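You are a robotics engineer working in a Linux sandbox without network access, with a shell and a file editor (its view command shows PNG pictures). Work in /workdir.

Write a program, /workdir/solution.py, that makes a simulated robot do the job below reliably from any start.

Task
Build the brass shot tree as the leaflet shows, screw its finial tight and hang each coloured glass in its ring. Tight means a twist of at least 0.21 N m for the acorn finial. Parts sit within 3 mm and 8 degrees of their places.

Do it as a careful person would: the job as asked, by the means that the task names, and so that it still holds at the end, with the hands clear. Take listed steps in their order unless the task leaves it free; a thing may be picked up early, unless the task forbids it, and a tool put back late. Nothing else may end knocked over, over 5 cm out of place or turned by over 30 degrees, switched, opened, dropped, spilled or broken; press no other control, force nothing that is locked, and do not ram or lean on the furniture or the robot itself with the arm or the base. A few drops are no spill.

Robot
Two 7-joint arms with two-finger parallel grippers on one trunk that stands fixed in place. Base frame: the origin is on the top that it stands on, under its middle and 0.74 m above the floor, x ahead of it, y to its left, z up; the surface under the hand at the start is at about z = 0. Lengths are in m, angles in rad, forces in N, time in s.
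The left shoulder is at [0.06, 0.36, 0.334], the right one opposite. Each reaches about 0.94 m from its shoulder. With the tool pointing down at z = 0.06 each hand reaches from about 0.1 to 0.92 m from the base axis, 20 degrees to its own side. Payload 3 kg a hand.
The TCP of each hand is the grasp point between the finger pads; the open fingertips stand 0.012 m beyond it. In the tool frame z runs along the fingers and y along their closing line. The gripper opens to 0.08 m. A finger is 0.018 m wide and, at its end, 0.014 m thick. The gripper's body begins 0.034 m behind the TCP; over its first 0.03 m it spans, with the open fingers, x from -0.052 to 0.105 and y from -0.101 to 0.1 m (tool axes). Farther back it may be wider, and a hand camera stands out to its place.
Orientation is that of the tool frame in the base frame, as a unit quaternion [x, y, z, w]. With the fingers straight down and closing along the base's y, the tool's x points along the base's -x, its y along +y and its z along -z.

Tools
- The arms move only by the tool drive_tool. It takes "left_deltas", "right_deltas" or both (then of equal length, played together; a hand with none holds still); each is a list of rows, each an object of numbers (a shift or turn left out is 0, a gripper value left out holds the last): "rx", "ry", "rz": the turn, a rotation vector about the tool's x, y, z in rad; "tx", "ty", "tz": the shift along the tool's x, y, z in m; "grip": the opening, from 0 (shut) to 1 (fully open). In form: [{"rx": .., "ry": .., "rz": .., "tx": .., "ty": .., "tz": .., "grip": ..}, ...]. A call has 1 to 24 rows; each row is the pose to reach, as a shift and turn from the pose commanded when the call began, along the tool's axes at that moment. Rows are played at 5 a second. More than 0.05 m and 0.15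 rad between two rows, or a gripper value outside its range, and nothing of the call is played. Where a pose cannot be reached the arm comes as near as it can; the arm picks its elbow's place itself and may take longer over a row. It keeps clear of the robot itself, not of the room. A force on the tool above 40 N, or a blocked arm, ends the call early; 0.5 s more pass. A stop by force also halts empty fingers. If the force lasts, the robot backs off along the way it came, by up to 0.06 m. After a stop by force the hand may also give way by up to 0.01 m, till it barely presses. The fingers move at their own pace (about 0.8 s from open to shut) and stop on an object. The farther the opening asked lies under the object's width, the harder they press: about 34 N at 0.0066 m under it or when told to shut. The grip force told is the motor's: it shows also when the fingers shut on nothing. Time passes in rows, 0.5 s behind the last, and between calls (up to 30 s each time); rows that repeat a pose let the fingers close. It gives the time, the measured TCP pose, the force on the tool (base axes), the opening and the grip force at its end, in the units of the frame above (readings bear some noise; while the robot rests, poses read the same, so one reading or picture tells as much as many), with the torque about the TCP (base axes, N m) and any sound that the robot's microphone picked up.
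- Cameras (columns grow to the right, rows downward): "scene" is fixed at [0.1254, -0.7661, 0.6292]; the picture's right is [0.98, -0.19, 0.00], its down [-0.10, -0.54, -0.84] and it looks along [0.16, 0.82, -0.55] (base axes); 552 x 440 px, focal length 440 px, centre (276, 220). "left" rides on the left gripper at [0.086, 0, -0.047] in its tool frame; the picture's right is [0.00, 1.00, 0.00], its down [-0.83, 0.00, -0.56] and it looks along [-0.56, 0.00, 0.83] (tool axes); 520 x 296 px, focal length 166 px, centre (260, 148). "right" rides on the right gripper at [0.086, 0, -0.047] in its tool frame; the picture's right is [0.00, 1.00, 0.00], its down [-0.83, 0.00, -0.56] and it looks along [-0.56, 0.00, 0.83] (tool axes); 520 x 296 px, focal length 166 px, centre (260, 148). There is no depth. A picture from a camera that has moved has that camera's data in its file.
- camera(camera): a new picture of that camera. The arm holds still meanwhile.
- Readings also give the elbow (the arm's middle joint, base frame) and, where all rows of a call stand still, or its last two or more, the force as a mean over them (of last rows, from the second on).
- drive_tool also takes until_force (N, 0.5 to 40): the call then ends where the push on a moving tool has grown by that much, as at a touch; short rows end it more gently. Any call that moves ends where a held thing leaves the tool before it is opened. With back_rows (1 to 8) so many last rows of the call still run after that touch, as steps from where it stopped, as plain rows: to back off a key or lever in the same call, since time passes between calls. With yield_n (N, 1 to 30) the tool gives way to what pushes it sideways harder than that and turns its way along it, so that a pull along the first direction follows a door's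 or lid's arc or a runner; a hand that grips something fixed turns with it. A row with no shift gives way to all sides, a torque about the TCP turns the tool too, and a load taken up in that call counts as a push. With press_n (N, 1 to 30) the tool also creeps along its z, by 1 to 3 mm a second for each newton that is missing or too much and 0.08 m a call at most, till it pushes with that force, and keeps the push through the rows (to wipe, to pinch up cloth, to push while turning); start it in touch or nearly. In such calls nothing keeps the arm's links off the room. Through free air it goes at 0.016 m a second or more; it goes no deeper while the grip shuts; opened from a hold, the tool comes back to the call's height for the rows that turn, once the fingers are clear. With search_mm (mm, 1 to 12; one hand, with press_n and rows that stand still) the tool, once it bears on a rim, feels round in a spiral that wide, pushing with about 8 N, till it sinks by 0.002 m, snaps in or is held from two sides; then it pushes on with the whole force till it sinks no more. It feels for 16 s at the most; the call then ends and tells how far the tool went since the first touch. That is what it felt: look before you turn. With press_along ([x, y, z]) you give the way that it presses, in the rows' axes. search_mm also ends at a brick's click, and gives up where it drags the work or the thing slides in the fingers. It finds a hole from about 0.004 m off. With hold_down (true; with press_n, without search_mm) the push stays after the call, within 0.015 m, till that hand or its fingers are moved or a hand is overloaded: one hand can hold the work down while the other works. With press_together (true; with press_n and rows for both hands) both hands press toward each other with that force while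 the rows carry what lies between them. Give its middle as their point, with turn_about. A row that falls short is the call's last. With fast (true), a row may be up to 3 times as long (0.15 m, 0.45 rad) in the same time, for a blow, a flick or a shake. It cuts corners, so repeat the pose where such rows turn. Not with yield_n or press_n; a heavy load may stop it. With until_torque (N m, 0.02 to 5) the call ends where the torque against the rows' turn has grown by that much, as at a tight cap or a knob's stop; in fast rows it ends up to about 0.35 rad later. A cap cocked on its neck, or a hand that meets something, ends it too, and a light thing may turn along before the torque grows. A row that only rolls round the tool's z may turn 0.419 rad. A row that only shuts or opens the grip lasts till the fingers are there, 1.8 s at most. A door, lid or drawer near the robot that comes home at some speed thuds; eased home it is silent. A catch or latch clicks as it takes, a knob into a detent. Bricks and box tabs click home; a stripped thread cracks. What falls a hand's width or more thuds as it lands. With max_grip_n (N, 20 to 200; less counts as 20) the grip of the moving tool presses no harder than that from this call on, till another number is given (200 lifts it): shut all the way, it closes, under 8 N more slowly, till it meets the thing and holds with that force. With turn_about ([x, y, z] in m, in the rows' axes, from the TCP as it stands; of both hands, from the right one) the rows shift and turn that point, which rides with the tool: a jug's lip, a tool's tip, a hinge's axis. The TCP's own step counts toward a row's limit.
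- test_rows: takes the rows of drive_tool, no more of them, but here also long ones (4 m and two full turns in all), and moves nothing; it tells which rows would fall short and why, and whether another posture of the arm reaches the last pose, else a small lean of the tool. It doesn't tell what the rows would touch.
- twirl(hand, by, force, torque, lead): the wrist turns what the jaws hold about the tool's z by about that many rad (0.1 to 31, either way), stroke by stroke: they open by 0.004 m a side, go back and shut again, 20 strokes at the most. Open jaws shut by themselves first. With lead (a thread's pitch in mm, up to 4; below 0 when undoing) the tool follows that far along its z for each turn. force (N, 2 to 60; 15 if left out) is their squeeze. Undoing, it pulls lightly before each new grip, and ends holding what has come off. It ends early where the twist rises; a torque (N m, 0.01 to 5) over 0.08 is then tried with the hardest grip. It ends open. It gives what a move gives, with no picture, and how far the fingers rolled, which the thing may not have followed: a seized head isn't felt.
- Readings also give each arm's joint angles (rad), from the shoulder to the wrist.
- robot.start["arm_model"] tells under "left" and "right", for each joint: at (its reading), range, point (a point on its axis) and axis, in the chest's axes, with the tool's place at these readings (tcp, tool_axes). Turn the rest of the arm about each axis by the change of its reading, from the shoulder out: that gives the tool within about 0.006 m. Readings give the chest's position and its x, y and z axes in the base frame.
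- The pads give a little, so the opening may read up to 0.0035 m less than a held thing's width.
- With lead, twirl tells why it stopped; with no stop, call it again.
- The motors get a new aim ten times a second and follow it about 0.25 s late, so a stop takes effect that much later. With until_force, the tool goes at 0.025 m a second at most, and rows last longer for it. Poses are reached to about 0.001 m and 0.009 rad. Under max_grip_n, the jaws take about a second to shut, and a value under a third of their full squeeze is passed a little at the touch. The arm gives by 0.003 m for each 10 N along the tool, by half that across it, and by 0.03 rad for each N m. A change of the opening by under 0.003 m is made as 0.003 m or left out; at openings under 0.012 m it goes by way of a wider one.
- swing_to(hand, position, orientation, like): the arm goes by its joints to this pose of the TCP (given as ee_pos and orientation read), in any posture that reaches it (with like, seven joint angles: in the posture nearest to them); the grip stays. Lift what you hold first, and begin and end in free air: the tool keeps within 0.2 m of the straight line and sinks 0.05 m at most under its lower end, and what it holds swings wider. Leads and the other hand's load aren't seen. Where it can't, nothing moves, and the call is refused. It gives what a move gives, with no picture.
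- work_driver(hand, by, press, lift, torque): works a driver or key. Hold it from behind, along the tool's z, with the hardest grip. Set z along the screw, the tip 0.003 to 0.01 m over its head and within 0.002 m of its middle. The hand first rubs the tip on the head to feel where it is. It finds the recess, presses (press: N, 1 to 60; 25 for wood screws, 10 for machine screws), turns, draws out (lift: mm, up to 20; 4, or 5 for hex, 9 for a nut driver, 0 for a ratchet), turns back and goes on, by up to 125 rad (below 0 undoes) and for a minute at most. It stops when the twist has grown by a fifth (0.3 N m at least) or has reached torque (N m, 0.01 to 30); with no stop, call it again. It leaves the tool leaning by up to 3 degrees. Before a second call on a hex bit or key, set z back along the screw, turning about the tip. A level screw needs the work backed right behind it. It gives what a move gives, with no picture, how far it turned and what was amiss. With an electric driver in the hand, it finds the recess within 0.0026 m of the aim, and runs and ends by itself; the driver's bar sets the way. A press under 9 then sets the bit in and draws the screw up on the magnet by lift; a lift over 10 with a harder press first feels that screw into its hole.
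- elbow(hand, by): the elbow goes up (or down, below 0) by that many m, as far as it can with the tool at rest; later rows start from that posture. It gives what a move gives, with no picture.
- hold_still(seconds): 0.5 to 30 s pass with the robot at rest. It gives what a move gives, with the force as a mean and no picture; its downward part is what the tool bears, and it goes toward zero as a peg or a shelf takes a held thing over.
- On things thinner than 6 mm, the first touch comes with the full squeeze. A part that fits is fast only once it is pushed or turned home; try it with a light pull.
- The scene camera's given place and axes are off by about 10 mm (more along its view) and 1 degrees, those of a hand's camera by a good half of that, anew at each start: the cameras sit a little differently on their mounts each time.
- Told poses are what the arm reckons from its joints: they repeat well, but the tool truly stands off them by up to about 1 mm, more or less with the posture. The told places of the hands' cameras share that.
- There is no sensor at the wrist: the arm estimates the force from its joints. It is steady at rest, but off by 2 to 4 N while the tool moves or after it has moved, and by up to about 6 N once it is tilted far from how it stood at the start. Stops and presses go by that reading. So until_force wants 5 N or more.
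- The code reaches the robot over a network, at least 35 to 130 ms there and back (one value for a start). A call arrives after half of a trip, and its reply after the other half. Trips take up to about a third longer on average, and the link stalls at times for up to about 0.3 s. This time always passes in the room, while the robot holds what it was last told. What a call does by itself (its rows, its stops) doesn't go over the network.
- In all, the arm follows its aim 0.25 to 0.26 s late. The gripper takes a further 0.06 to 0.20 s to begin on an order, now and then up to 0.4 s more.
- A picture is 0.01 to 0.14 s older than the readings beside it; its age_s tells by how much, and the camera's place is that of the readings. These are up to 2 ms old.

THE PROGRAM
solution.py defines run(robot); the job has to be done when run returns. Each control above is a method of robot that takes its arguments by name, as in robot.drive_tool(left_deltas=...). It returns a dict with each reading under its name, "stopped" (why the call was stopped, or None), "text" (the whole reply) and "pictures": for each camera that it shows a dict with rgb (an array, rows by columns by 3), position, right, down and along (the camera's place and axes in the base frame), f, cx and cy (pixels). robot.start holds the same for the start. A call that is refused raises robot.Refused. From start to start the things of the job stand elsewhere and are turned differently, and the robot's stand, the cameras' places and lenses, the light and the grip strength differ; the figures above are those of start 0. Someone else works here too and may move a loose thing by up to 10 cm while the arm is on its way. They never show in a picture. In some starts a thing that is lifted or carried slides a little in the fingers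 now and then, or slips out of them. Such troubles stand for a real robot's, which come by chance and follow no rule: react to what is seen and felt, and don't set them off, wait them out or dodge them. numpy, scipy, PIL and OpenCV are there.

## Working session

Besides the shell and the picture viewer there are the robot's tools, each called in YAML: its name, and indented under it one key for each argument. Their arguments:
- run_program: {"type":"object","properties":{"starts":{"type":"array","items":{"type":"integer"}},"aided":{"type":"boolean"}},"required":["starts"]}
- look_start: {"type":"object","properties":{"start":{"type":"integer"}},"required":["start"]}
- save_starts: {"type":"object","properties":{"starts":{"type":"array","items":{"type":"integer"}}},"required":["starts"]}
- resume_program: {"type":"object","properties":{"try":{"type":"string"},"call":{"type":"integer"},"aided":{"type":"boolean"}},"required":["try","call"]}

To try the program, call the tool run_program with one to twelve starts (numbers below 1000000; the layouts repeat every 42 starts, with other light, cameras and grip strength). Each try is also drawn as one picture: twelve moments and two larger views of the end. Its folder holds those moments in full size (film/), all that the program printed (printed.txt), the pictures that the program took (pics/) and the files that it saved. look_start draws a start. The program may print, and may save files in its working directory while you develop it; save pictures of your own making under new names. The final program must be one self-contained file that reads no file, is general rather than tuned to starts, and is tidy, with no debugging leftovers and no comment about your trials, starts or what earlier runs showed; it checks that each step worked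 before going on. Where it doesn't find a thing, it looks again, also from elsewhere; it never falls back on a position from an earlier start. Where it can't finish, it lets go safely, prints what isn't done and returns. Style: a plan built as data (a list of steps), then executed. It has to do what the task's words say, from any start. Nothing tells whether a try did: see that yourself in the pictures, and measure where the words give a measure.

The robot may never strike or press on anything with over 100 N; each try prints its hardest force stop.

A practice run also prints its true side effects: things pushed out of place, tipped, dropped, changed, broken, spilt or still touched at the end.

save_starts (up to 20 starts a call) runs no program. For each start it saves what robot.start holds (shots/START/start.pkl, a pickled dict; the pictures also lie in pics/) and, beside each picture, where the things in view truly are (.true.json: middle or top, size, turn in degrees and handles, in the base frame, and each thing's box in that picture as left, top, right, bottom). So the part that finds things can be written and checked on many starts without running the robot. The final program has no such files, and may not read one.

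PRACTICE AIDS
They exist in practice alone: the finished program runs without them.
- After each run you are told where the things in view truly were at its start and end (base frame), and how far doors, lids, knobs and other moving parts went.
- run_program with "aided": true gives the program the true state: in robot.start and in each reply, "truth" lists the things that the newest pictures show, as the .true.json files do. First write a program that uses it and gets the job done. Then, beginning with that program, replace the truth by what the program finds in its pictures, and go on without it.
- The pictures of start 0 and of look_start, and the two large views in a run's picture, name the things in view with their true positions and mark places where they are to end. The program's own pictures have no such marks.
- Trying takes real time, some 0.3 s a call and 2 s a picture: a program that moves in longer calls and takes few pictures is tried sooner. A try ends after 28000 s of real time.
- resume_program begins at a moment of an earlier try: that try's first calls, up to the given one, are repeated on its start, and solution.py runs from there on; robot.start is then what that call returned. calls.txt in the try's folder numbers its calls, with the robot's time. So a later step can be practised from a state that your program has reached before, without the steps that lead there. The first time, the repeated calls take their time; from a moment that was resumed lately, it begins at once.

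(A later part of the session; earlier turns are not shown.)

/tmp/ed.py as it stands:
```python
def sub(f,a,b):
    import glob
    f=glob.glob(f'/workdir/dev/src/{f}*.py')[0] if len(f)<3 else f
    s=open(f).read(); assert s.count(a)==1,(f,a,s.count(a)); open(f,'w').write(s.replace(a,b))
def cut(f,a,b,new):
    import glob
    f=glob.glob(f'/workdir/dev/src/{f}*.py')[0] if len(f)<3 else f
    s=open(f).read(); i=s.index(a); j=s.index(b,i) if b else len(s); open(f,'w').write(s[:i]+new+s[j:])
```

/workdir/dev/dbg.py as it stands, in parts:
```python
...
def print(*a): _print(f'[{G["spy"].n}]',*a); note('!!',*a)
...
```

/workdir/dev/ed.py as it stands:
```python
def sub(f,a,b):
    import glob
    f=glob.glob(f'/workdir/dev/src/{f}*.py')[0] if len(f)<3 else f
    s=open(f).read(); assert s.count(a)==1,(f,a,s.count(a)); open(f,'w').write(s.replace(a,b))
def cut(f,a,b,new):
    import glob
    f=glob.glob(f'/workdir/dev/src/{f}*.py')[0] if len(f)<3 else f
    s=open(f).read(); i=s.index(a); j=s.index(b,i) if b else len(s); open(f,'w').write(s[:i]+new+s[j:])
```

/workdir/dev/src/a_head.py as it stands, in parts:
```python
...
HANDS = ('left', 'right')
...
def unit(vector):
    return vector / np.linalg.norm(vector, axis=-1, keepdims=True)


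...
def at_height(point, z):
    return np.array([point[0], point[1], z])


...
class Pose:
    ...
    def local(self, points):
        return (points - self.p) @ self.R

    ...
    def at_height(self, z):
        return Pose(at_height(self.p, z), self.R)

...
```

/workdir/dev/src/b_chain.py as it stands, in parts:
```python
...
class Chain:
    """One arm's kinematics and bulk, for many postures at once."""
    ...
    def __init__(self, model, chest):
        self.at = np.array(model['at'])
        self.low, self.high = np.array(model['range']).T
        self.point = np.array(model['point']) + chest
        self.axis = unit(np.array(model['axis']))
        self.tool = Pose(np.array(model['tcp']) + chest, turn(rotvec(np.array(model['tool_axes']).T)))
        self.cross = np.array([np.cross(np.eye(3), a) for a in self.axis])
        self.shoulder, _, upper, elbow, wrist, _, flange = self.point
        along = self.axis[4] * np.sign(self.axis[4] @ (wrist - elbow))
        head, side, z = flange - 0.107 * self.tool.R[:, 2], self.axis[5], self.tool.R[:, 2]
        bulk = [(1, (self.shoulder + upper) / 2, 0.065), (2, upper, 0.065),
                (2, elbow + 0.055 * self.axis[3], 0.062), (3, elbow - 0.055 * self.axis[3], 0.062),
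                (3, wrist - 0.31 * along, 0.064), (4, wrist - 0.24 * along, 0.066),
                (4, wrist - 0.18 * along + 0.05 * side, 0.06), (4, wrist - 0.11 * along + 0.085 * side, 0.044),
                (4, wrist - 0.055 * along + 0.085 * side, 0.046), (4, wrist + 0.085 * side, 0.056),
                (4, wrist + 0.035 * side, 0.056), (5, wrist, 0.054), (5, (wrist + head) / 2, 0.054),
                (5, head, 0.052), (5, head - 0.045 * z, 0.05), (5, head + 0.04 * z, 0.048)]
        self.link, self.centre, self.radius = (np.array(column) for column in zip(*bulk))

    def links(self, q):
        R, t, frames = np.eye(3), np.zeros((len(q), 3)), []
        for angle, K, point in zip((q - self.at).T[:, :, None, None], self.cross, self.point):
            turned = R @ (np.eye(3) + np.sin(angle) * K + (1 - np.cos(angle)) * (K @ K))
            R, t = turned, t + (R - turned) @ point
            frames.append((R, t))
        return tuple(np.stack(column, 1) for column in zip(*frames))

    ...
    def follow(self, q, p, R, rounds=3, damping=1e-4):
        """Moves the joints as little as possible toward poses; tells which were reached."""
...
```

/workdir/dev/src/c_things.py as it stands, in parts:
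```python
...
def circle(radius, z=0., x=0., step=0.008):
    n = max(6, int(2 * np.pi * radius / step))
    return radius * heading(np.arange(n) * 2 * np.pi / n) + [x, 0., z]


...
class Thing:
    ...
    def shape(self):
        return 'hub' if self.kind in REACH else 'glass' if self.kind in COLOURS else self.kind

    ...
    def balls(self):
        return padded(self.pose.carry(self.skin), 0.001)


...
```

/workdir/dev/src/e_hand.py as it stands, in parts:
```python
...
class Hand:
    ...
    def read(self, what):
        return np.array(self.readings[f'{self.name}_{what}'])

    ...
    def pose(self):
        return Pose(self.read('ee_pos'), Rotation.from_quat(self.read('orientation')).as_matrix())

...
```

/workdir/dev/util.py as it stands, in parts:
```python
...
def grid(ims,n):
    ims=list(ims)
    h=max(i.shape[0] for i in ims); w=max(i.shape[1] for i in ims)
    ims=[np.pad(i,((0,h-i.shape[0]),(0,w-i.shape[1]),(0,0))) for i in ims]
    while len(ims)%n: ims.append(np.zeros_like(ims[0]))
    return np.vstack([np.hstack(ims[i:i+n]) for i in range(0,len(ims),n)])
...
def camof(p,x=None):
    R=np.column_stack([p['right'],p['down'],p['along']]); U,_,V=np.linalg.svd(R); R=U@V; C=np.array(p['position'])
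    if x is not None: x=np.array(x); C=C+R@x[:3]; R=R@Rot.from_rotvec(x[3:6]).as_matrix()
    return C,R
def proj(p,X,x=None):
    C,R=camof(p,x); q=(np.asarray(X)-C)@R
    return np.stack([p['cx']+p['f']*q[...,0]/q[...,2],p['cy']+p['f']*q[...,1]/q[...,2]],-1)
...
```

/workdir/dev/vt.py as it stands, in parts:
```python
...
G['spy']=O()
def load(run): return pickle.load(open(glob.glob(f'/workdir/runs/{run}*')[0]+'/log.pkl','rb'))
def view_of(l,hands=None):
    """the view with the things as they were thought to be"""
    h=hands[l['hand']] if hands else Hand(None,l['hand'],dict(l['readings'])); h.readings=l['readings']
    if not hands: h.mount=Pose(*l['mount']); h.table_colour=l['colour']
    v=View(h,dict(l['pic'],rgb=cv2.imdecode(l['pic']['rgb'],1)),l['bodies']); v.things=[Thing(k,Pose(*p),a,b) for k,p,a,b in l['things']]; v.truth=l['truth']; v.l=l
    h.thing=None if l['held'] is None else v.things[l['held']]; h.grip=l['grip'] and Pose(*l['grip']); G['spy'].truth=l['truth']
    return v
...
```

run_program:
  starts: [3,31,10,17]
  aided: true

```text
start 3: the program ran to its end; ended at 1325 s after 646 calls; force stops 0; side effects: none; picture: runs/034_start3/film.png
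truly, at the start (base frame, m): tree stand middle [0.279, -0.005, 0.108], turned -84.0 degrees; long tree arm middle [0.379, 0.133, 0.009], turned -2.0 degrees; spacer sleeve middle [0.056, 0.06, 0.023], turned 155.0 degrees; green shooter glass middle [0.453, 0.02, 0.029], turned -34.0 degrees; green shooter glass middle [0.459, -0.157, 0.029], turned 46.0 degrees; medium tree arm middle [0.335, 0.205, 0.009], turned 0.0 degrees; spacer sleeve middle [0.363, -0.126, 0.023], turned -109.0 degrees; orange shooter glass middle [0.377, -0.305, 0.029], turned -46.0 degrees; orange shooter glass middle [0.321, -0.186, 0.029], turned -157.0 degrees; short tree arm middle [0.349, 0.344, 0.009], turned 139.0 degrees; blue shooter glass middle [0.46, -0.262, 0.029], turned 106.0 degrees; blue shooter glass middle [0.111, -0.136, 0.029], turned 131.0 degrees; acorn finial middle [0.151, 0.05, 0.012], turned 57.0 degrees; shot tree leaflet middle [0.624, -0.16, 0.133], turned -90.0 degrees; absinthe glass middle [0.37, 0.545, 0.053], turned -90.0 degrees; red dasher bottle middle [0.415, -0.425, 0.05], turned -90.0 degrees
truly, at the end (base frame, m): tree stand middle [0.278, -0.005, 0.108], turned -86.0 degrees; long tree arm middle [0.278, -0.005, 0.067], turned -26.0 degrees; spacer sleeve middle [0.278, -0.005, 0.163], turned -97.0 degrees; green shooter glass middle [0.165, 0.05, 0.056], turned -44.0 degrees; green shooter glass middle [0.393, -0.059, 0.056], turned 141.0 degrees; medium tree arm middle [0.278, -0.005, 0.131], turned -146.0 degrees; spacer sleeve middle [0.278, -0.005, 0.099], turned -110.0 degrees; orange shooter glass middle [0.196, -0.059, 0.12], turned 48.0 degrees; orange shooter glass middle [0.358, 0.049, 0.12], turned -47.0 degrees; short tree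 arm middle [0.278, -0.005, 0.195], turned 94.0 degrees; blue shooter glass middle [0.283, -0.073, 0.184], turned 85.0 degrees; blue shooter glass middle [0.273, 0.064, 0.184], turned 62.0 degrees; acorn finial middle [0.278, -0.005, 0.225], turned -39.0 degrees; copper stirring spoon middle [0.187, -0.777, 0.021], turned -90.0 degrees; bar board middle [0.33, -0.78, 0.022], turned -90.0 degrees; spoon holder middle [0.187, -0.77, 0.013], turned -90.0 degrees
[48] aside sleeve
[73] aside finial
[301] hang the green glass: it stopped at a height of 0.0369
[309] hang the green glass: it stopped at a height of 0.0376
[325] hang the green glass: it stopped at a height of 0.0351
[335] hang the green glass: it stopped at a height of 0.0591
[345] hang the green glass: it stopped at a height of 0.0584
[355] hang the green glass: it stopped at a height of 0.0501
[365] hang the green glass: it stopped at a height of 0.0593
[366] hang the green glass: the green glass does not go on
[383] hang the green glass: the green glass sat badly in the fingers
[517] hang the blue glass: the blue glass is not where it was
[525] pick_out blue glass True like 0.78 from (460.2 -261.5 29.0) to (367.3 -243.0 29.0) upright ERR (0.3 1.0 -0.0) tilt 0/0
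[540] hang the blue glass: the blue glass slipped out of the left hand
[550] pick_out blue glass False like 0.04 from (367.4 -242.7 209.9) to (367.4 -242.7 209.9) upright ERR (95.4 0.3 187.9) tilt 0/79
[570] pick_out blue glass False like 0.03 from (367.4 -242.7 209.9) to (367.4 -242.7 209.9) upright ERR (95.4 0.3 187.9) tilt 0/79
[592] pick_out blue glass True like 0.48 from (367.4 -242.7 209.9) to (272.3 -243.1 21.7) lying ERR (0.3 -0.1 -0.3) tilt 86/79
[621] hang the blue glass: the blue glass is not seen in its place
[646] The tree is built, its finial is tight and the six glasses hang in their rings.

start 31: the program ran to its end; ended at 1078 s after 464 calls; force stops 0; side effects: none; picture: runs/034_start31/film.png
truly, at the start (base frame, m): tree stand middle [0.328, 0.154, 0.108], turned -93.0 degrees; long tree arm middle [0.375, 0.28, 0.009], turned 0.0 degrees; spacer sleeve middle [0.205, 0.425, 0.023], turned -43.0 degrees; green shooter glass middle [0.472, 0.077, 0.029], turned -127.0 degrees; green shooter glass middle [0.278, -0.041, 0.029], turned 4.0 degrees; medium tree arm middle [0.382, 0.349, 0.009], turned 1.0 degrees; spacer sleeve middle [0.181, 0.255, 0.023], turned 58.0 degrees; orange shooter glass middle [0.189, -0.122, 0.029], turned -30.0 degrees; orange shooter glass middle [0.437, -0.021, 0.029], turned -33.0 degrees; short tree arm middle [0.423, 0.465, 0.009], turned -23.0 degrees; blue shooter glass middle [0.482, -0.119, 0.029], turned 51.0 degrees; blue shooter glass middle [0.171, -0.014, 0.029], turned -157.0 degrees; acorn finial middle [0.095, 0.063, 0.012], turned 102.0 degrees; shot tree leaflet middle [0.674, -0.01, 0.133], turned -90.0 degrees; absinthe glass middle [0.42, 0.695, 0.053], turned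 -90.0 degrees; pewter saucer middle [0.31, 0.695, 0.007], turned -90.0 degrees
truly, at the end (base frame, m): tree stand middle [0.328, 0.154, 0.108], turned -94.0 degrees; long tree arm middle [0.328, 0.154, 0.067], turned 25.0 degrees; spacer sleeve middle [0.328, 0.154, 0.163], turned -65.0 degrees; green shooter glass middle [0.443, 0.206, 0.056], turned -147.0 degrees; green shooter glass middle [0.212, 0.101, 0.056], turned -46.0 degrees; medium tree arm middle [0.328, 0.154, 0.131], turned -92.0 degrees; spacer sleeve middle [0.328, 0.154, 0.099], turned 50.0 degrees; orange shooter glass middle [0.324, 0.057, 0.12], turned -171.0 degrees; orange shooter glass middle [0.332, 0.252, 0.12], turned 131.0 degrees; short tree arm middle [0.328, 0.154, 0.195], turned -36.0 degrees; blue shooter glass middle [0.383, 0.113, 0.184], turned 91.0 degrees; blue shooter glass middle [0.273, 0.194, 0.184], turned 4.0 degrees; acorn finial middle [0.328, 0.154, 0.225], turned -70.0 degrees; absinthe glass middle [0.42, 0.695, 0.053], turned -90.0 degrees; absinthe glass middle [0.42, 0.795, 0.053], turned -90.0 degrees; slotted spoon middle [0.212, 0.727, 0.016], turned -90.0 degrees
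[47] aside finial
[47] aside blue glass
[234] set_on the finial: the finial slipped out of the left hand
[242] pick_out finial True like 0.69 from (405.2 400.3 203.1) to (407.1 422.4 12.7) lying ERR (0.1 0.4 0.7) tilt 102/103
[464] The tree is built, its finial is tight and the six glasses hang in their rings.

start 10: the program ran to its end; ended at 922 s after 580 calls; force stops 0; side effects: none; picture: runs/034_start10/film.png
truly, at the start (base frame, m): tree stand middle [0.354, -0.015, 0.108], turned -73.0 degrees; long tree arm middle [0.275, 0.13, 0.009], turned 0.0 degrees; spacer sleeve middle [0.307, -0.162, 0.023], turned 41.0 degrees; green shooter glass middle [0.21, -0.096, 0.029], turned -135.0 degrees; medium tree arm middle [0.305, 0.2, 0.009], turned 1.0 degrees; spacer sleeve middle [0.336, -0.332, 0.023], turned -108.0 degrees; orange shooter glass middle [0.412, -0.327, 0.029], turned 92.0 degrees; orange shooter glass middle [0.014, -0.177, 0.029], turned 30.0 degrees; short tree arm middle [0.239, 0.323, 0.009], turned 141.0 degrees; blue shooter glass middle [0.21, -0.241, 0.029], turned -165.0 degrees; blue shooter glass middle [0.337, -0.228, 0.029], turned -91.0 degrees; acorn finial middle [0.279, -0.337, 0.012], turned -102.0 degrees; shot tree leaflet middle [0.563, -0.142, 0.133], turned -89.0 degrees; red dasher bottle middle [0.365, -0.425, 0.05], turned -90.0 degrees; small rye bottle middle [0.39, -0.515, 0.07], turned -90.0 degrees; mist pump middle [0.26, -0.435, 0.057], turned -90.0 degrees
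truly, at the end (base frame, m): tree stand middle [0.354, -0.015, 0.108], turned -73.0 degrees; long tree arm middle [0.354, -0.014, 0.067], turned 107.0 degrees; spacer sleeve middle [0.354, -0.014, 0.099], turned -151.0 degrees; green shooter glass middle [0.21, -0.096, 0.029], turned -135.0 degrees; medium tree arm middle [0.354, -0.014, 0.131], turned -10.0 degrees; spacer sleeve middle [0.354, -0.014, 0.163], turned -88.0 degrees; orange shooter glass middle [0.412, -0.327, 0.029], turned 92.0 degrees; short tree arm middle [0.354, -0.014, 0.195], turned 51.0 degrees; blue shooter glass middle [0.52, 0.262, 0.029], turned -134.0 degrees; blue shooter glass middle [0.321, 0.239, 0.029], turned 0.0 degrees; acorn finial middle [0.399, 0.369, 0.012], turned -62.0 degrees; bar board middle [0.28, -0.78, 0.022], turned -90.0 degrees; copper stirring spoon middle [0.137, -0.777, 0.021], turned -90.0 degrees; absinthe glass middle [0.32, 0.545, 0.053], turned -90.0 degrees; pewter saucer middle [0.21, 0.645, 0.007], turned -90.0 degrees; spoon holder middle [0.137, -0.77, 0.013], turned -90.0 degrees
[49] aside finial
[49] aside blue glass
[71] aside blue glass
[93] aside sleeve
[115] aside sleeve
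[271] aside blue glass
[317] aside finial
[339] aside blue glass
[396] pick_out finial True like 0.68 from (439.9 322.3 12.7) to (439.7 315.2 12.7) lying ERR (-2.3 -0.8 0.7) tilt 102/101
[396] set_on the finial: the finial sat badly in the fingers
[416] set_on the finial: the finial sat badly in the fingers
[439] set_on the finial: it stopped at a height of 0.2177
[447] set_on the finial: it stopped at a height of 0.2141
[458] set_on the finial: it stopped at a height of 0.2186
[469] set_on the finial: it stopped at a height of 0.2178
[478] set_on the finial: it stopped at a height of 0.2189
[486] set_on the finial: it stopped at a height of 0.2142
[497] set_on the finial: it stopped at a height of 0.2188
[498] set_on the finial: the finial does not go on
[508] set_on the finial: the finial sat badly in the fingers
[532] set_on the finial: the finial sat badly in the fingers
[555] set_on the finial: the finial sat badly in the fingers
[579] set_on the finial: the finial sat badly in the fingers
[579] Stopped: could not set_on the finial. Not done: set_on the finial, tighten the finial, hang the green glass, hang the green glass, hang the orange glass, hang the orange glass, hang the blue glass, hang the blue glass, inspect the parts.

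start 17: the program ran to its end; ended at 1012 s after 518 calls; force stops 0; side effects: none; picture: runs/034_start17/film.png
truly, at the start (base frame, m): tree stand middle [0.324, -0.062, 0.108], turned -88.0 degrees; long tree arm middle [0.39, 0.114, 0.009], turned -1.0 degrees; spacer sleeve middle [0.399, 0.348, 0.023], turned 85.0 degrees; green shooter glass middle [0.453, -0.095, 0.029], turned -63.0 degrees; green shooter glass middle [0.187, -0.052, 0.029], turned 38.0 degrees; medium tree arm middle [0.354, 0.196, 0.009], turned 1.0 degrees; spacer sleeve middle [0.166, 0.042, 0.023], turned -154.0 degrees; orange shooter glass middle [0.249, -0.25, 0.029], turned 59.0 degrees; orange shooter glass middle [0.154, -0.223, 0.029], turned 56.0 degrees; short tree arm middle [0.304, 0.274, 0.009], turned 3.0 degrees; blue shooter glass middle [0.443, -0.274, 0.029], turned 119.0 degrees; blue shooter glass middle [0.356, -0.218, 0.029], turned -99.0 degrees; acorn finial middle [0.116, 0.079, 0.012], turned -149.0 degrees; shot tree leaflet middle [0.624, -0.16, 0.133], turned -90.0 degrees; absinthe glass middle [0.37, 0.545, 0.053], turned -90.0 degrees; fountain leaflet middle [0.584, 0.68, 0.133], turned -90.0 degrees
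truly, at the end (base frame, m): tree stand middle [0.327, 0.004, 0.108], turned -89.0 degrees; long tree arm middle [0.327, 0.004, 0.067], turned 92.0 degrees; spacer sleeve middle [0.328, 0.004, 0.163], turned 147.0 degrees; green shooter glass middle [0.33, -0.122, 0.056], turned -75.0 degrees; green shooter glass middle [0.324, 0.13, 0.056], turned -98.0 degrees; medium tree arm middle [0.327, 0.004, 0.131], turned -28.0 degrees; spacer sleeve middle [0.327, 0.003, 0.099], turned -126.0 degrees; orange shooter glass middle [0.242, 0.05, 0.12], turned -162.0 degrees; orange shooter glass middle [0.413, -0.041, 0.12], turned 53.0 degrees; short tree arm middle [0.327, 0.004, 0.195], turned 30.0 degrees; blue shooter glass middle [0.386, 0.038, 0.184], turned 149.0 degrees; blue shooter glass middle [0.268, -0.031, 0.184], turned 19.0 degrees; acorn finial middle [0.327, 0.004, 0.225], turned -110.0 degrees; absinthe glass middle [0.37, 0.645, 0.053], turned -90.0 degrees; copper stirring spoon middle [0.187, -0.777, 0.021], turned -90.0 degrees; bar board middle [0.33, -0.78, 0.022], turned -90.0 degrees
[47] find the parts: the stand was not seen clearly
[95] pick_out long arm False like 0.07 from (327.1 3.8 8.9) to (327.1 3.8 8.9) upright ERR (-62.9 -110.2 -0.1) yaw 1.0 tilt 0/0
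[105] pick_out long arm True like 0.73 from (327.1 3.8 8.9) to (390.5 112.8 8.9) upright ERR (0.5 -1.2 -0.1) yaw -0.3 tilt 0/0
[105] pick_out medium arm False like 0.07 from (327.1 3.8 8.9) to (327.1 3.8 8.9) upright ERR (-26.9 -192.2 -0.1) yaw -1.0 tilt 0/0
[114] pick_out medium arm True like 0.56 from (327.1 3.8 8.9) to (354.8 195.4 8.9) upright ERR (0.8 -0.6 -0.1) yaw 0.3 tilt 0/0
[242] aside finial
[339] hang the green glass: the green glass is not seen in its place
[423] hang the orange glass: the orange glass sat badly in the fingers
[518] The tree is built, its finial is tight and the six glasses hang in their rings.
```

```bash
cd /workdir/runs/034_start3; sed -n '/\[290\]/,/\[336\]/p' log.txt | sed 's/stopped in row.*/STOP/' | cut -c1-140
```

```text
    [290] swing l [0.3955, -0.0576, 0.3499] F[-0.7, 0.5, -0.6] g0.0468 t821.6 
    [291] pic 57 left
  sight long arm sup 0.78/214 shift (-2.8 -3.4 2.5) ERR (-0.2 -1.6 -0.0) yaw 1.0 tilt 1/0
  grip green glass True sup 0.65/85 slide (-3.1 0.0 1.9) [ 0.1 -1.7  0. ] ERR (-3.2 1.1 -1.8) tilt 2/0
    [292] swing l [0.3958, -0.062, 0.3497] F[-0.8, 0.3, -2.7] g0.0468 t823.5 
    [293] pic 58 left
  sight long arm sup 0.80/235 shift (0.0 -0.3 0.7) ERR (-0.2 -1.5 0.2) yaw 0.9 tilt 1/0
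  grip green glass True sup 0.64/85 slide (0.1 0.1 0.5) [-0.1 -0.3 -0.5] ERR (-3.3 2.2 -2.5) tilt 0/2
    [294] drive l [0.3948, -0.0619, 0.123] F[-0.4, 0.6, -0.3] g0.0468 t826.0 
    [295] pic 59 left
  sight long arm sup 0.66/140 shift (0.4 -0.2 -0.2) ERR (0.6 -1.1 0.2) yaw 0.5 tilt 1/0
  grip green glass True sup 0.63/81 slide (3.2 -0.1 -2.6) [0.2 2.8 0.4] ERR (0.7 -0.2 -0.7) tilt 3/2
    [296] drive l [0.3932, -0.0607, 0.1213] F[0.0, 0.2, -0.9] g0.0468 t827.2 
    [297] pic 60 left
  sight long arm sup 0.69/139 shift (0.2 0.1 0.3) ERR (0.7 -1.3 0.6) yaw 0.6 tilt 0/0
  grip green glass True sup 0.63/79 slide (0.1 -0.2 0.2) [ 0.  -0.1 -0. ] ERR (0.4 0.3 -0.7) tilt 0/1
    [298] drive l [0.3931, -0.0608, 0.1212] F[-0.2, 0.0, -0.9] g0.0468 t828.4 
    [299] drive l [0.3916, -0.0614, 0.1116] F[0.1, -0.2, -0.6] g0.0468 t829.6 6.0
    [300] drive l [0.3931, -0.0608, 0.086] F[-1.3, 0.5, 1.2] g0.0468 t832.6 6.0 the left forearm leant on something, up to 25 N STOP
    [301] drive l [0.3931, -0.0609, 0.0859] F[-1.4, 0.5, 1.3] g0.0468 t833.8 7.0 the left forearm leant on something, up to 44 N hardest pre
!! hang the green glass: it stopped at a height of 0.0369
    [302] drive l [0.3936, -0.0611, 0.1206] F[-0.7, 0.0, -0.9] g0.0468 t835.2  the left forearm leant on something, up to 6 N hardest press 
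    [303] drive l [0.3926, -0.0602, 0.1214] F[-0.6, -0.3, -1.0] g0.0468 t836.0  hardest press of base, trunk or arm so far: 43 N stops so fa
    [304] pic 61 left
  sight long arm sup 0.66/143 shift (0.3 0.1 0.3) ERR (1.1 -1.0 0.6) yaw 0.5 tilt 0/0
  grip green glass True sup 0.65/80 slide (-0.1 0.1 0.1) [-0.2 -0.1  0.1] ERR (0.6 -0.2 -0.7) tilt 0/1
    [305] drive l [0.3907, -0.0603, 0.121] F[0.1, -0.2, -0.8] g0.0468 t837.2  hardest press of base, trunk or arm so far: 43 N stops so far:
    [306] drive l [0.3906, -0.0591, 0.1208] F[0.1, -0.4, -0.7] g0.0468 t838.0  hardest press of base, trunk or arm so far: 43 N stops so far
    [307] drive l [0.3908, -0.0594, 0.1127] F[-1.1, 0.3, -0.1] g0.0468 t839.2 6.0 hardest press of base, trunk or arm so far: 43 N stops so 
    [308] drive l [0.3919, -0.0616, 0.0872] F[-1.2, -0.2, -0.6] g0.0464 t842.6 6.0 the left forearm leant on something, up to 46 N hardest p
    [309] drive l [0.3917, -0.0613, 0.0867] F[-1.6, -0.1, -0.3] g0.0464 t843.8 7.0 the left forearm leant on something, up to 36 N hardest p
!! hang the green glass: it stopped at a height of 0.0376
    [310] drive l [0.3908, -0.0612, 0.1212] F[-0.2, -0.7, -0.9] g0.0464 t845.2  the left forearm leant on something, up to 7 N hardest press
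    [311] drive l [0.3908, -0.0594, 0.1208] F[-0.2, 0.0, -0.3] g0.0464 t846.0  hardest press of base, trunk or arm so far: 45 N stops so far
    [312] pic 62 left
  sight long arm sup 0.71/142 shift (-0.2 0.1 -0.5) ERR (0.8 -1.1 0.3) yaw 0.4 tilt 0/0
  grip green glass True sup 0.66/85 slide (-3.4 0.3 1.6) [-0.3 -1.6 -0.9] ERR (-3.9 1.0 -1.8) tilt 2/1
    [313] drive l [0.4002, -0.063, 0.1231] F[-1.1, 0.5, 0.3] g0.0464 t847.2  hardest press of base, trunk or arm so far: 45 N stops so far: 
    [314] pic 63 left
  sight long arm sup 0.66/135 shift (-0.2 0.0 -0.1) ERR (0.6 -1.2 0.2) yaw 0.4 tilt 0/0
  grip green glass True sup 0.63/81 slide (2.8 -0.2 -1.6) [0.2 2.2 0.9] ERR (0.3 -0.1 -0.1) tilt 2/0
    [315] drive l [0.3954, -0.062, 0.121] F[0.0, 0.3, -1.1] g0.0464 t848.4  hardest press of base, trunk or arm so far: 45 N stops so far: 3
    [316] pic 64 left
  sight long arm sup 0.68/140 shift (0.0 0.2 -0.0) ERR (0.7 -1.1 0.4) yaw 0.5 tilt 0/0
  grip green glass True sup 0.67/85 slide (-4.8 0.3 1.8) [-0.2 -1.  -1. ] ERR (-4.8 1.9 -1.9) tilt 1/1
    [317] drive l [0.4004, -0.064, 0.1221] F[-0.3, 0.2, -1.1] g0.0464 t849.5  hardest press of base, trunk or arm so far: 45 N stops so far:
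    [318] pic 65 left
  sight long arm sup 0.62/137 shift (-0.1 -0.0 -0.2) ERR (0.6 -1.1 0.1) yaw 0.4 tilt 0/0
  grip green glass True sup 0.68/81 slide (4.5 -0.3 -2.1) [0.4 1.7 1. ] ERR (0.3 0.2 -1.0) tilt 2/0
    [319] drive l [0.3966, -0.0622, 0.1218] F[0.4, 0.2, -1.1] g0.0464 t850.6  hardest press of base, trunk or arm so far: 45 N stops so far:
    [320] drive l [0.3962, -0.0617, 0.1206] F[0.6, -0.3, -1.0] g0.0464 t851.5  hardest press of base, trunk or arm so far: 45 N stops so far
    [321] drive l [0.3961, -0.062, 0.1122] F[0.5, 0.2, 0.3] g0.0464 t852.6 6.0 hardest press of base, trunk or arm so far: 45 N stops so far
    [322] drive l [0.396, -0.062, 0.0996] F[-1.0, 1.0, -1.3] g0.0464 t854.7 6.0 hardest press of base, trunk or arm so far: 45 N stops so fa
    [323] drive l [0.3945, -0.0623, 0.0899] F[-3.0, 4.5, 0.3] g0.0464 t856.5 7.0 hardest press of base, trunk or arm so far: 45 N stops so f
    [324] drive l [0.3958, -0.0612, 0.0838] F[-3.4, 3.8, 0.9] g0.0464 t858.4 8.0 hardest press of base, trunk or arm so far: 45 N stops so f
    [325] drive l [0.3964, -0.0612, 0.0842] F[-2.9, 1.9, 0.6] g0.0464 t859.6 8.0 hardest press of base, trunk or arm so far: 45 N stops so f
!! hang the green glass: it stopped at a height of 0.0351
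    [326] drive l [0.3972, -0.0619, 0.121] F[-0.2, -0.2, -1.2] g0.0464 t861.0  hardest press of base, trunk or arm so far: 45 N stops so far
    [327] drive l [0.397, -0.0618, 0.1213] F[-0.2, 0.4, -1.0] g0.0464 t862.0  hardest press of base, trunk or arm so far: 45 N stops so far:
    [328] pic 66 left
  sight long arm sup 0.57/134 shift (0.1 0.1 0.3) ERR (0.8 -0.9 0.5) yaw 0.4 tilt 0/0
  grip green glass True sup 0.66/84 slide (-3.0 0.4 1.6) [-0.5 -9.2 -1.9] ERR (-3.7 1.6 -1.8) tilt 9/7
    [329] drive l [0.3947, -0.0642, 0.1231] F[-1.0, -0.1, -0.8] g0.0464 t863.3  hardest press of base, trunk or arm so far: 45 N stops so fa
    [330] pic 67 left
  sight long arm sup 0.76/89 shift (-0.2 0.0 -0.5) ERR (0.7 -0.9 0.5) yaw 0.3 tilt 0/0
  grip green glass True sup 0.73/86 slide (-0.3 0.1 0.2) [-0.1  0.9 -0.7] ERR (-3.6 1.7 -3.2) tilt 1/2
    [331] drive l [0.395, -0.0645, 0.124] F[-1.2, -0.7, -0.9] g0.0464 t864.6  hardest press of base, trunk or arm so far: 45 N stops so far:
    [332] drive l [0.3948, -0.0645, 0.1225] F[-0.2, -0.3, 0.0] g0.0464 t865.4  hardest press of base, trunk or arm so far: 45 N stops so far
    [333] drive l [0.3958, -0.0646, 0.1142] F[-0.4, -0.7, -0.9] g0.0464 t866.6 6.0 hardest press of base, trunk or arm so far: 45 N stops so
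    [334] drive l [0.3956, -0.0647, 0.1104] F[-0.4, 0.2, 0.2] g0.0464 t868.0 6.0 hardest press of base, trunk or arm so far: 45 N stops so f
    [335] drive l [0.3958, -0.0647, 0.1103] F[-0.4, 0.1, 0.4] g0.0464 t869.1 7.0 hardest press of base, trunk or arm so far: 45 N stops so f
!! hang the green glass: it stopped at a height of 0.0591
    [336] drive l [0.3956, -0.0646, 0.1233] F[-0.5, -0.6, -1.3] g0.0464 t870.1  hardest press of base, trunk or arm so far: 45 N stops so fa
```

```bash
cd /workdir/runs/034_start3; grep -m3 "leant" log.txt | cut -c60-700; grep -c leant ../03[1-4]*/log.txt; grep "wall" log.txt; grep GRASP log.txt | sed -n 9,11p; ls film | head -20; sed -n 299,302p calls.txt | cut -c1-300; cd /workdir/dev; cat > /tmp/t6.py <<'EOF'
exec(open('/workdir/dev/vt.py').read())
D=load('034_start3'); L=D['log']; leaf,clut,spots,wall=D['world']
print('leaflet feet',leaf[leaf[:,2]<0][::3,:2].round(3).tolist())
for i in (58,59,61,62):
    v=view_of(L[i]); h=v.hand; q=h.read('joint angles'); ch=h.chain
    q2,ok=ch.follow(q[None],at_height(h.pose.p,0.086)[None],h.pose.R[None],10)
    for qq in (q,q2[0]):
        B=ch.balls(qq[None])[0]; d=cKDTree(leaf[:,:3]).query(B)[0]-0.023-ch.radius; k=d.argmin()
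        print(i,qq.round(2),'ball',k,B[k],'clear %.3f'%d[k],'wall %.3f'%(wall-(B[:,0]+ch.radius).max()), 'elbow',h.read('elbow'))
print([t for t in v.truth if 'leaflet' in t['name']])
EOF
python /tmp/t6.py
```

```text
] g0.0468 t832.6 6.0 the left forearm leant on something, up to 25 N stopped in row 12 (left hand): the force on the tool changed by as much as was asked; the commanded pose now lies on the row's line, as far along as the tool got
3] g0.0468 t833.8 7.0 the left forearm leant on something, up to 44 N hardest press of base, trunk or arm so far: 43 N stops so far: 1 stopped in row 2 (left hand): the arm was blocked (forearm on something outside); the commanded pose is now the measured one
.9] g0.0468 t835.2  the left forearm leant on something, up to 6 N hardest press of base, trunk or arm so far: 43 N stops so far: 1
../031_start0/log.txt:0
../032_start0/log.txt:0
../033_start0/log.txt:0
../033_start3/log.txt:0
../034_start10/log.txt:0
../034_start17/log.txt:0
../034_start3/log.txt:9
../034_start31/log.txt:0
  wall 0.7320000000000002 clutter 3054 spots 930 (3.5 -0.1 -2.3) (-0.2 -2.5 1.2)
  GRASP green glass left (452.5 20.5 49.0) yaw -165 tilt 0 cost 1.8 out 0
  GRASP green glass right (458.9 -157.0 49.0) yaw 45 tilt 0 cost 1.0 out 0
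  GRASP green glass right (399.8 220.8 49.0) yaw -255 tilt 0 cost 0.9 out 0
00_0s.png
01_39s.png
02_64s.png
03_129s.png
04_180s.png
05_255s.png
06_319s.png
07_439s.png
08_828s.png
09_1073s.png
10_1191s.png
11_1325s.png
299 829.6 s drive_tool
300 832.6 s drive_tool
301 833.8 s drive_tool
302 835.2 s drive_tool
leaflet feet [[0.427, -0.92], [0.597, -0.845], [0.597, -0.77], [0.597, -0.695], [0.602, -0.62], [0.597, -0.545], [0.602, -0.47], [0.602, -0.22], [0.602, -0.145], [0.597, -0.07], [0.597, 0.005], [0.597, 0.08], [0.597, 0.155], [0.602, 0.635], [0.612, 0.71], [0.52, 0.785], [0.397, 0.86], [0.407, 0.935]]
58 [ 0.76  0.19  0.34  2.04 -0.08  0.93 -0.69] ball 15 [0.329 0.154 0.424] clear 0.378 wall 0.406 elbow [ 0.139 -0.247  0.63 ]
58 [ 0.81  0.5   0.27  2.1  -0.24  0.57 -0.58] ball 15 [0.329 0.154 0.253] clear 0.293 wall 0.406 elbow [ 0.139 -0.247  0.63 ]
59 [ 0.6   0.22  0.5   2.06 -0.13  0.89  0.1 ] ball 15 [0.327 0.153 0.41 ] clear 0.373 wall 0.408 elbow [ 0.151 -0.249  0.627]
59 [ 0.68  0.52  0.4   2.1  -0.36  0.59  0.25] ball 15 [0.327 0.153 0.253] clear 0.294 wall 0.408 elbow [ 0.151 -0.249  0.627]
61 [ 0.37  0.46  0.2   2.27  0.12  0.56 -2.43] ball 15 [0.506 0.084 0.212] clear 0.120 wall 0.214 elbow [0.253 0.269 0.581]
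61 [ 0.36  0.37  0.21  2.29  0.13  0.64 -2.43] ball 15 [0.506 0.085 0.249] clear 0.138 wall 0.214 elbow [0.253 0.269 0.581]
62 [ 0.05 -0.31  0.27  2.31  0.13  1.34 -2.96] ball 15 [0.478 0.207 0.513] clear 0.308 wall 0.241 elbow [0.037 0.339 0.659]
62 [ 0.03  0.21  0.32  2.55 -0.01  0.6  -2.87] ball 15 [0.478 0.207 0.249] clear 0.162 wall 0.241 elbow [0.037 0.339 0.659]
[{'name': 'shot tree leaflet', 'centre': [0.674, -0.01, 0.133], 'size': [0.42, 0.193, 0.265], 'yaw': -90.0, 'tilt': 0, 'foot_top_z': [0.0, 0.265]}]
```

```bash
cd /workdir/dev; python - <<'EOF'
from ed import *
sub('vt.py',"glob.glob(f'/workdir/runs/{run}*')[0]","sorted(glob.glob(f'/workdir/runs/{run}*'))[0]")
EOF
python /tmp/t6.py
```

```text
leaflet feet [[0.622, -0.945], [0.542, -0.87], [0.542, -0.795], [0.547, -0.72], [0.547, -0.645], [0.547, -0.57], [0.547, -0.32], [0.547, -0.245], [0.547, -0.17], [0.547, -0.095], [0.547, -0.02], [0.547, 0.055], [0.502, 0.53], [0.502, 0.605], [0.497, 0.68], [0.502, 0.755], [0.502, 0.83], [0.507, 0.905]]
58 [ 0.31 -0.06  0.58  2.09  0.03  1.08 -2.7 ] ball 15 [ 0.392 -0.059  0.517] clear 0.337 wall 0.276 elbow [0.093 0.302 0.654]
58 [ 0.37  0.45  0.5   2.25 -0.47  0.5  -2.35] ball 9 [0.442 0.052 0.293] clear 0.164 wall 0.234 elbow [0.093 0.302 0.654]
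59 [ 0.39  0.35  0.49  2.27 -0.34  0.56 -2.45] ball 9 [0.431 0.056 0.331] clear 0.192 wall 0.245 elbow [0.208 0.257 0.606]
59 [ 0.43  0.44  0.44  2.26 -0.43  0.49 -2.39] ball 9 [0.437 0.053 0.293] clear 0.168 wall 0.239 elbow [0.208 0.257 0.606]
61 [ 0.36  0.36  0.52  2.26 -0.3   0.6  -2.47] ball 9 [0.432 0.056 0.329] clear 0.190 wall 0.244 elbow [0.213 0.259 0.604]
61 [ 0.4   0.45  0.47  2.25 -0.38  0.53 -2.42] ball 9 [0.438 0.054 0.293] clear 0.167 wall 0.238 elbow [0.213 0.259 0.604]
62 [ 0.35  0.36  0.53  2.26 -0.32  0.6  -2.46] ball 9 [0.432 0.055 0.329] clear 0.190 wall 0.244 elbow [0.213 0.259 0.605]
62 [ 0.39  0.44  0.48  2.25 -0.39  0.54 -2.4 ] ball 9 [0.438 0.053 0.293] clear 0.168 wall 0.238 elbow [0.213 0.259 0.605]
[{'name': 'shot tree leaflet', 'centre': [0.624, -0.16, 0.133], 'size': [0.42, 0.193, 0.265], 'yaw': -90.0, 'tilt': 0, 'foot_top_z': [0.0, 0.265]}]
```

View /workdir/runs/034_start3/film/08_828s.png

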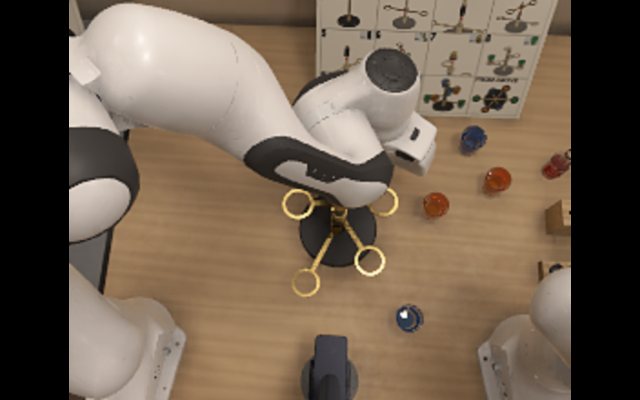

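```bash
cd /workdir/dev; cat > /tmp/t7.py <<'EOF'
exec(open('/workdir/dev/vt.py').read())
import util
D=load('034_start3'); L=D['log']
v=view_of(L[61]); h=v.hand; ch=h.chain; q=h.read('joint angles')
q2,ok=ch.follow(q[None],at_height(h.pose.p,0.086)[None],h.pose.R[None],10)
B=ch.balls(q2)[0]; top=np.array([0.279,-0.005,0.245])
for k in range(len(B)): print(k,ch.link[k],B[k],ch.radius[k],'%.3f'%(np.linalg.norm(B[k]-top)-ch.radius[k]))
R,t=ch.links(q2); print('points',np.einsum('jab,jb->ja',R[0],ch.point)+t[0]); print('axes',np.einsum('jab,jb->ja',R[0],ch.axis))
ims=[]
def draw(rgb,proj,depth,f,readings,scale):
    im=cv2.resize(rgb,None,fx=scale,fy=scale,interpolation=cv2.INTER_CUBIC)
    for name in HANDS:
        c=Chain(readings['arm_model'][name],np.array(readings['chest position'])); P=c.balls(np.array(readings[name+'_joint angles'])[None])[0]
        for k,(p,r) in enumerate(zip(P,c.radius)):
            if depth(p)>0.1: cv2.circle(im,tuple(np.rint(proj(p)*scale).astype(int)),int(r*f/depth(p)*scale),(255,0,0) if 6<=k<=10 else (0,255,255),1)
    return im
l=load('032')['log'][65]; v=view_of(l); ims.append(draw(v.rgb.astype(np.uint8),v.project,lambda p:v.camera.local(p)[2],v.f,l['readings'],2)[100:500,:600])
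s=util.load(3); p=s['pictures']['scene']; C,Rc=util.camof(p)
ims.append(draw(p['rgb'],lambda X:util.proj(p,X),lambda X:((X-C)@Rc)[2],p['f'],s,1))
cv2.imwrite('/workdir/v/a.png',grid(ims,2)[...,::-1])
EOF
python /tmp/t7.py
```

```text
0 1 [0.123 0.334 0.477] 0.065 0.374
1 2 [0.186 0.307 0.619] 0.065 0.431
2 2 [0.272 0.283 0.577] 0.062 0.378
3 3 [0.193 0.211 0.598] 0.062 0.361
4 3 [0.301 0.164 0.562] 0.064 0.296
5 4 [0.315 0.131 0.501] 0.066 0.226
6 4 [0.372 0.123 0.449] 0.06 0.198
7 4 [0.417 0.105 0.388] 0.044 0.183
8 4 [0.428 0.079 0.34 ] 0.046 0.150
9 4 [0.438 0.054 0.293] 0.056 0.120
10 4 [0.392 0.034 0.293] 0.056 0.073
11 5 [0.36  0.02  0.294] 0.054 0.044
12 5 [ 0.378 -0.02   0.293] 0.054 0.057
13 5 [ 0.395 -0.061  0.293] 0.052 0.086
14 5 [ 0.396 -0.061  0.338] 0.05 0.110
15 5 [ 0.395 -0.061  0.253] 0.048 0.081
points [[ 0.06   0.36   0.334]
 [ 0.06   0.36   0.334]
 [ 0.186  0.307  0.619]
 [ 0.232  0.247  0.588]
 [ 0.36   0.02   0.294]
 [ 0.36   0.02   0.294]
 [ 0.394 -0.061  0.186]]
axes [[ 0.     0.    -1.   ]
 [ 0.389  0.921  0.   ]
 [-0.398  0.168 -0.902]
 [ 0.724  0.662 -0.196]
 [-0.191  0.465  0.865]
 [ 0.917  0.398 -0.011]
 [ 0.014 -0.003  1.   ]]
```

View /workdir/v/a.png

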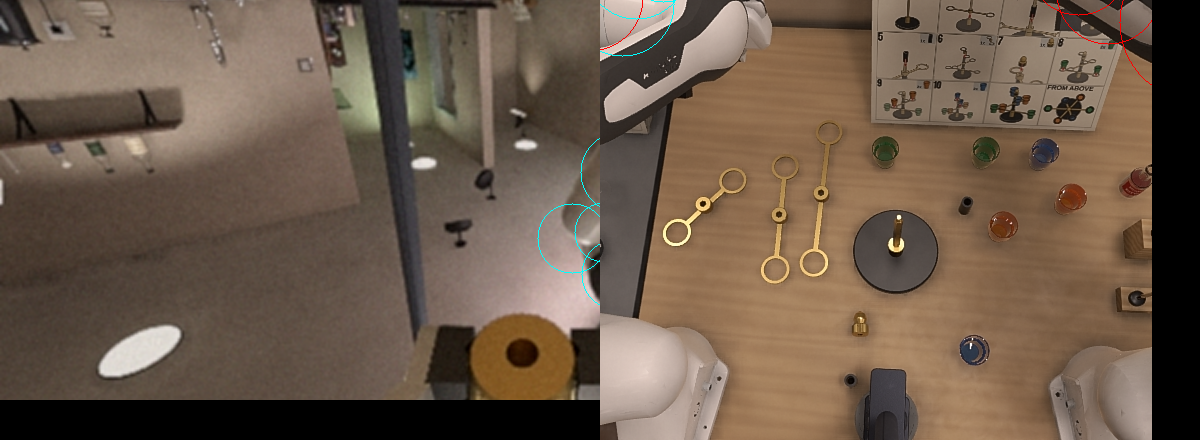

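```bash
cd /workdir/dev; cat > /tmp/t8.py <<'EOF'
exec(open('/workdir/dev/vt.py').read())
import util
ims=[]
def draw(rgb,proj,depth,f,readings,scale,names=HANDS):
    im=cv2.resize(rgb,None,fx=scale,fy=scale,interpolation=cv2.INTER_CUBIC); m=np.zeros(im.shape[:2],np.uint8)
    for name in names:
        c=Chain(readings['arm_model'][name],np.array(readings['chest position'])); P=c.balls(np.array(readings[name+'_joint angles'])[None])[0]
        for k,(p,r) in enumerate(zip(P,c.radius)):
            if depth(p)>0.1:
                S=p+r*unit(np.random.default_rng(0).normal(size=(400,3))); cv2.fillConvexPoly(m,cv2.convexHull(np.rint(proj(S)*scale).astype(np.int32)),1)
    cv2.drawContours(im,cv2.findContours(m,cv2.RETR_LIST,cv2.CHAIN_APPROX_NONE)[0],-1,(255,0,0),1)
    return im
best=[]
for run in ('032','033_start0','034_start3','034_start10','034_start17','034_start31'):
    for i,l in enumerate(load(run)['log']):
        o='left' if l['hand']=='right' else 'right'; R=l['readings']; c=Chain(R['arm_model'][o],np.array(R['chest position'])); w=c.balls(np.array(R[o+'_joint angles'])[None])[0][11]
        p=l['pic']; C,Rc=util.camof(p); d=(w-C)@Rc; u=util.proj(p,w)
        if d[2]>0.15 and 50<u[0]<470 and 40<u[1]<256: best.append((d[2],run,i,l,o))
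best.sort(key=lambda b:b[0]); print([(round(b[0],2),b[1],b[2]) for b in best][:12])
for d,run,i,l,o in best[:2]:
    v=view_of(l); ims.append(draw(v.rgb.astype(np.uint8),v.project,lambda p:v.camera.local(p)[2],v.f,l['readings'],1,[o]))
sc=[]
for n in range(42):
    s=util.load(n); p=s['pictures']['scene']; k=0
    for o in HANDS:
        c=Chain(s['arm_model'][o],np.array(s['chest position'])); u=util.proj(p,c.balls(np.array(s[o+'_joint angles'])[None])[0][4:]); k+=((u>30)&(u<[520,410])).all(1).sum()
    sc.append(k)
print(sc)
for n in np.argsort(sc)[::-1][[0,3,6,9]]:
    s=util.load(n); p=s['pictures']['scene']; C,Rc=util.camof(p)
    ims.append(draw(p['rgb'],lambda X:util.proj(p,X),lambda X:((X-C)@Rc)[2],p['f'],s,1)[:330])
cv2.imwrite('/workdir/v/a.png',grid(ims,2)[...,::-1])
EOF
python - <<'EOF'
from ed import *
sub('b',"flange - 0.107 * self.tool.R[:, 2], self.axis[5], self.tool.R[:, 2]","flange - 0.107 * self.tool.R[:, 2], -self.axis[5], self.tool.R[:, 2]")
EOF
python /tmp/t8.py
```

```text
[(np.float64(0.6), '033_start0', 49), (np.float64(0.6), '032', 65), (np.float64(0.63), '033_start0', 52), (np.float64(0.64), '033_start0', 51), (np.float64(0.65), '033_start0', 50), (np.float64(0.76), '034_start17', 66), (np.float64(0.79), '034_start17', 67), (np.float64(0.84), '034_start17', 69), (np.float64(0.86), '034_start17', 68)]
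[np.int64(2), np.int64(1), np.int64(8), np.int64(2), np.int64(22), np.int64(10), np.int64(0), np.int64(0), np.int64(0), np.int64(0), np.int64(11), np.int64(5), np.int64(17), np.int64(17), np.int64(8), np.int64(0), np.int64(2), np.int64(6), np.int64(0), np.int64(3), np.int64(2), np.int64(0), np.int64(5), np.int64(3), np.int64(0), np.int64(0), np.int64(0), np.int64(14), np.int64(5), np.int64(0), np.int64(4), np.int64(2), np.int64(12), np.int64(0), np.int64(0), np.int64(6), np.int64(5), np.int64(0), np.int64(1), np.int64(0), np.int64(1), np.int64(0)]
```

View /workdir/v/a.png

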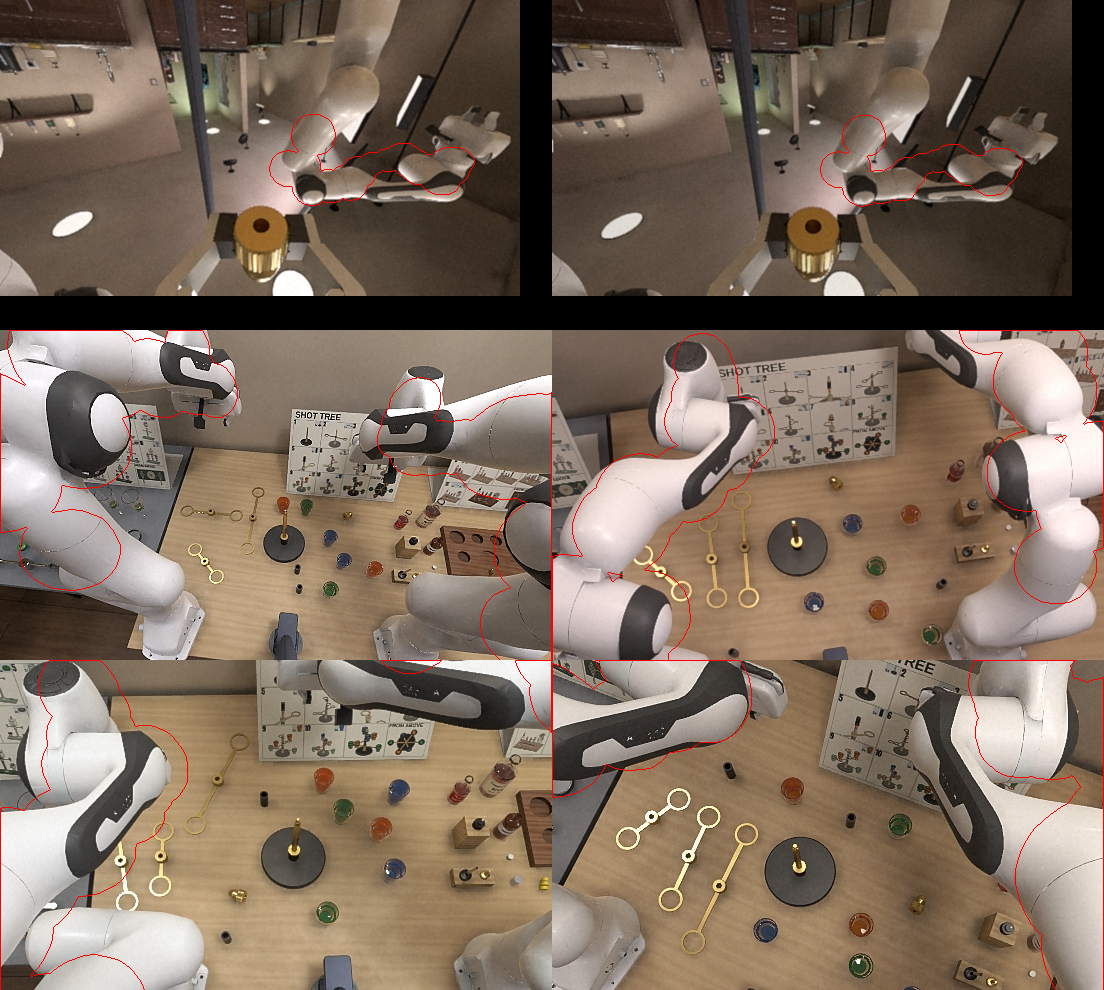

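```bash
cd /workdir/dev; python - <<'EOF'
from ed import *
sub('b',"""        head, side, z = flange - 0.107 * self.tool.R[:, 2], -self.axis[5], self.tool.R[:, 2]
""","""        z = self.tool.R[:, 2]
        head = flange - 0.107 * z
        side = unit(np.cross(z, head - wrist))
""")
EOF
python /tmp/t8.py >/dev/null
```

```text
(no output)
```

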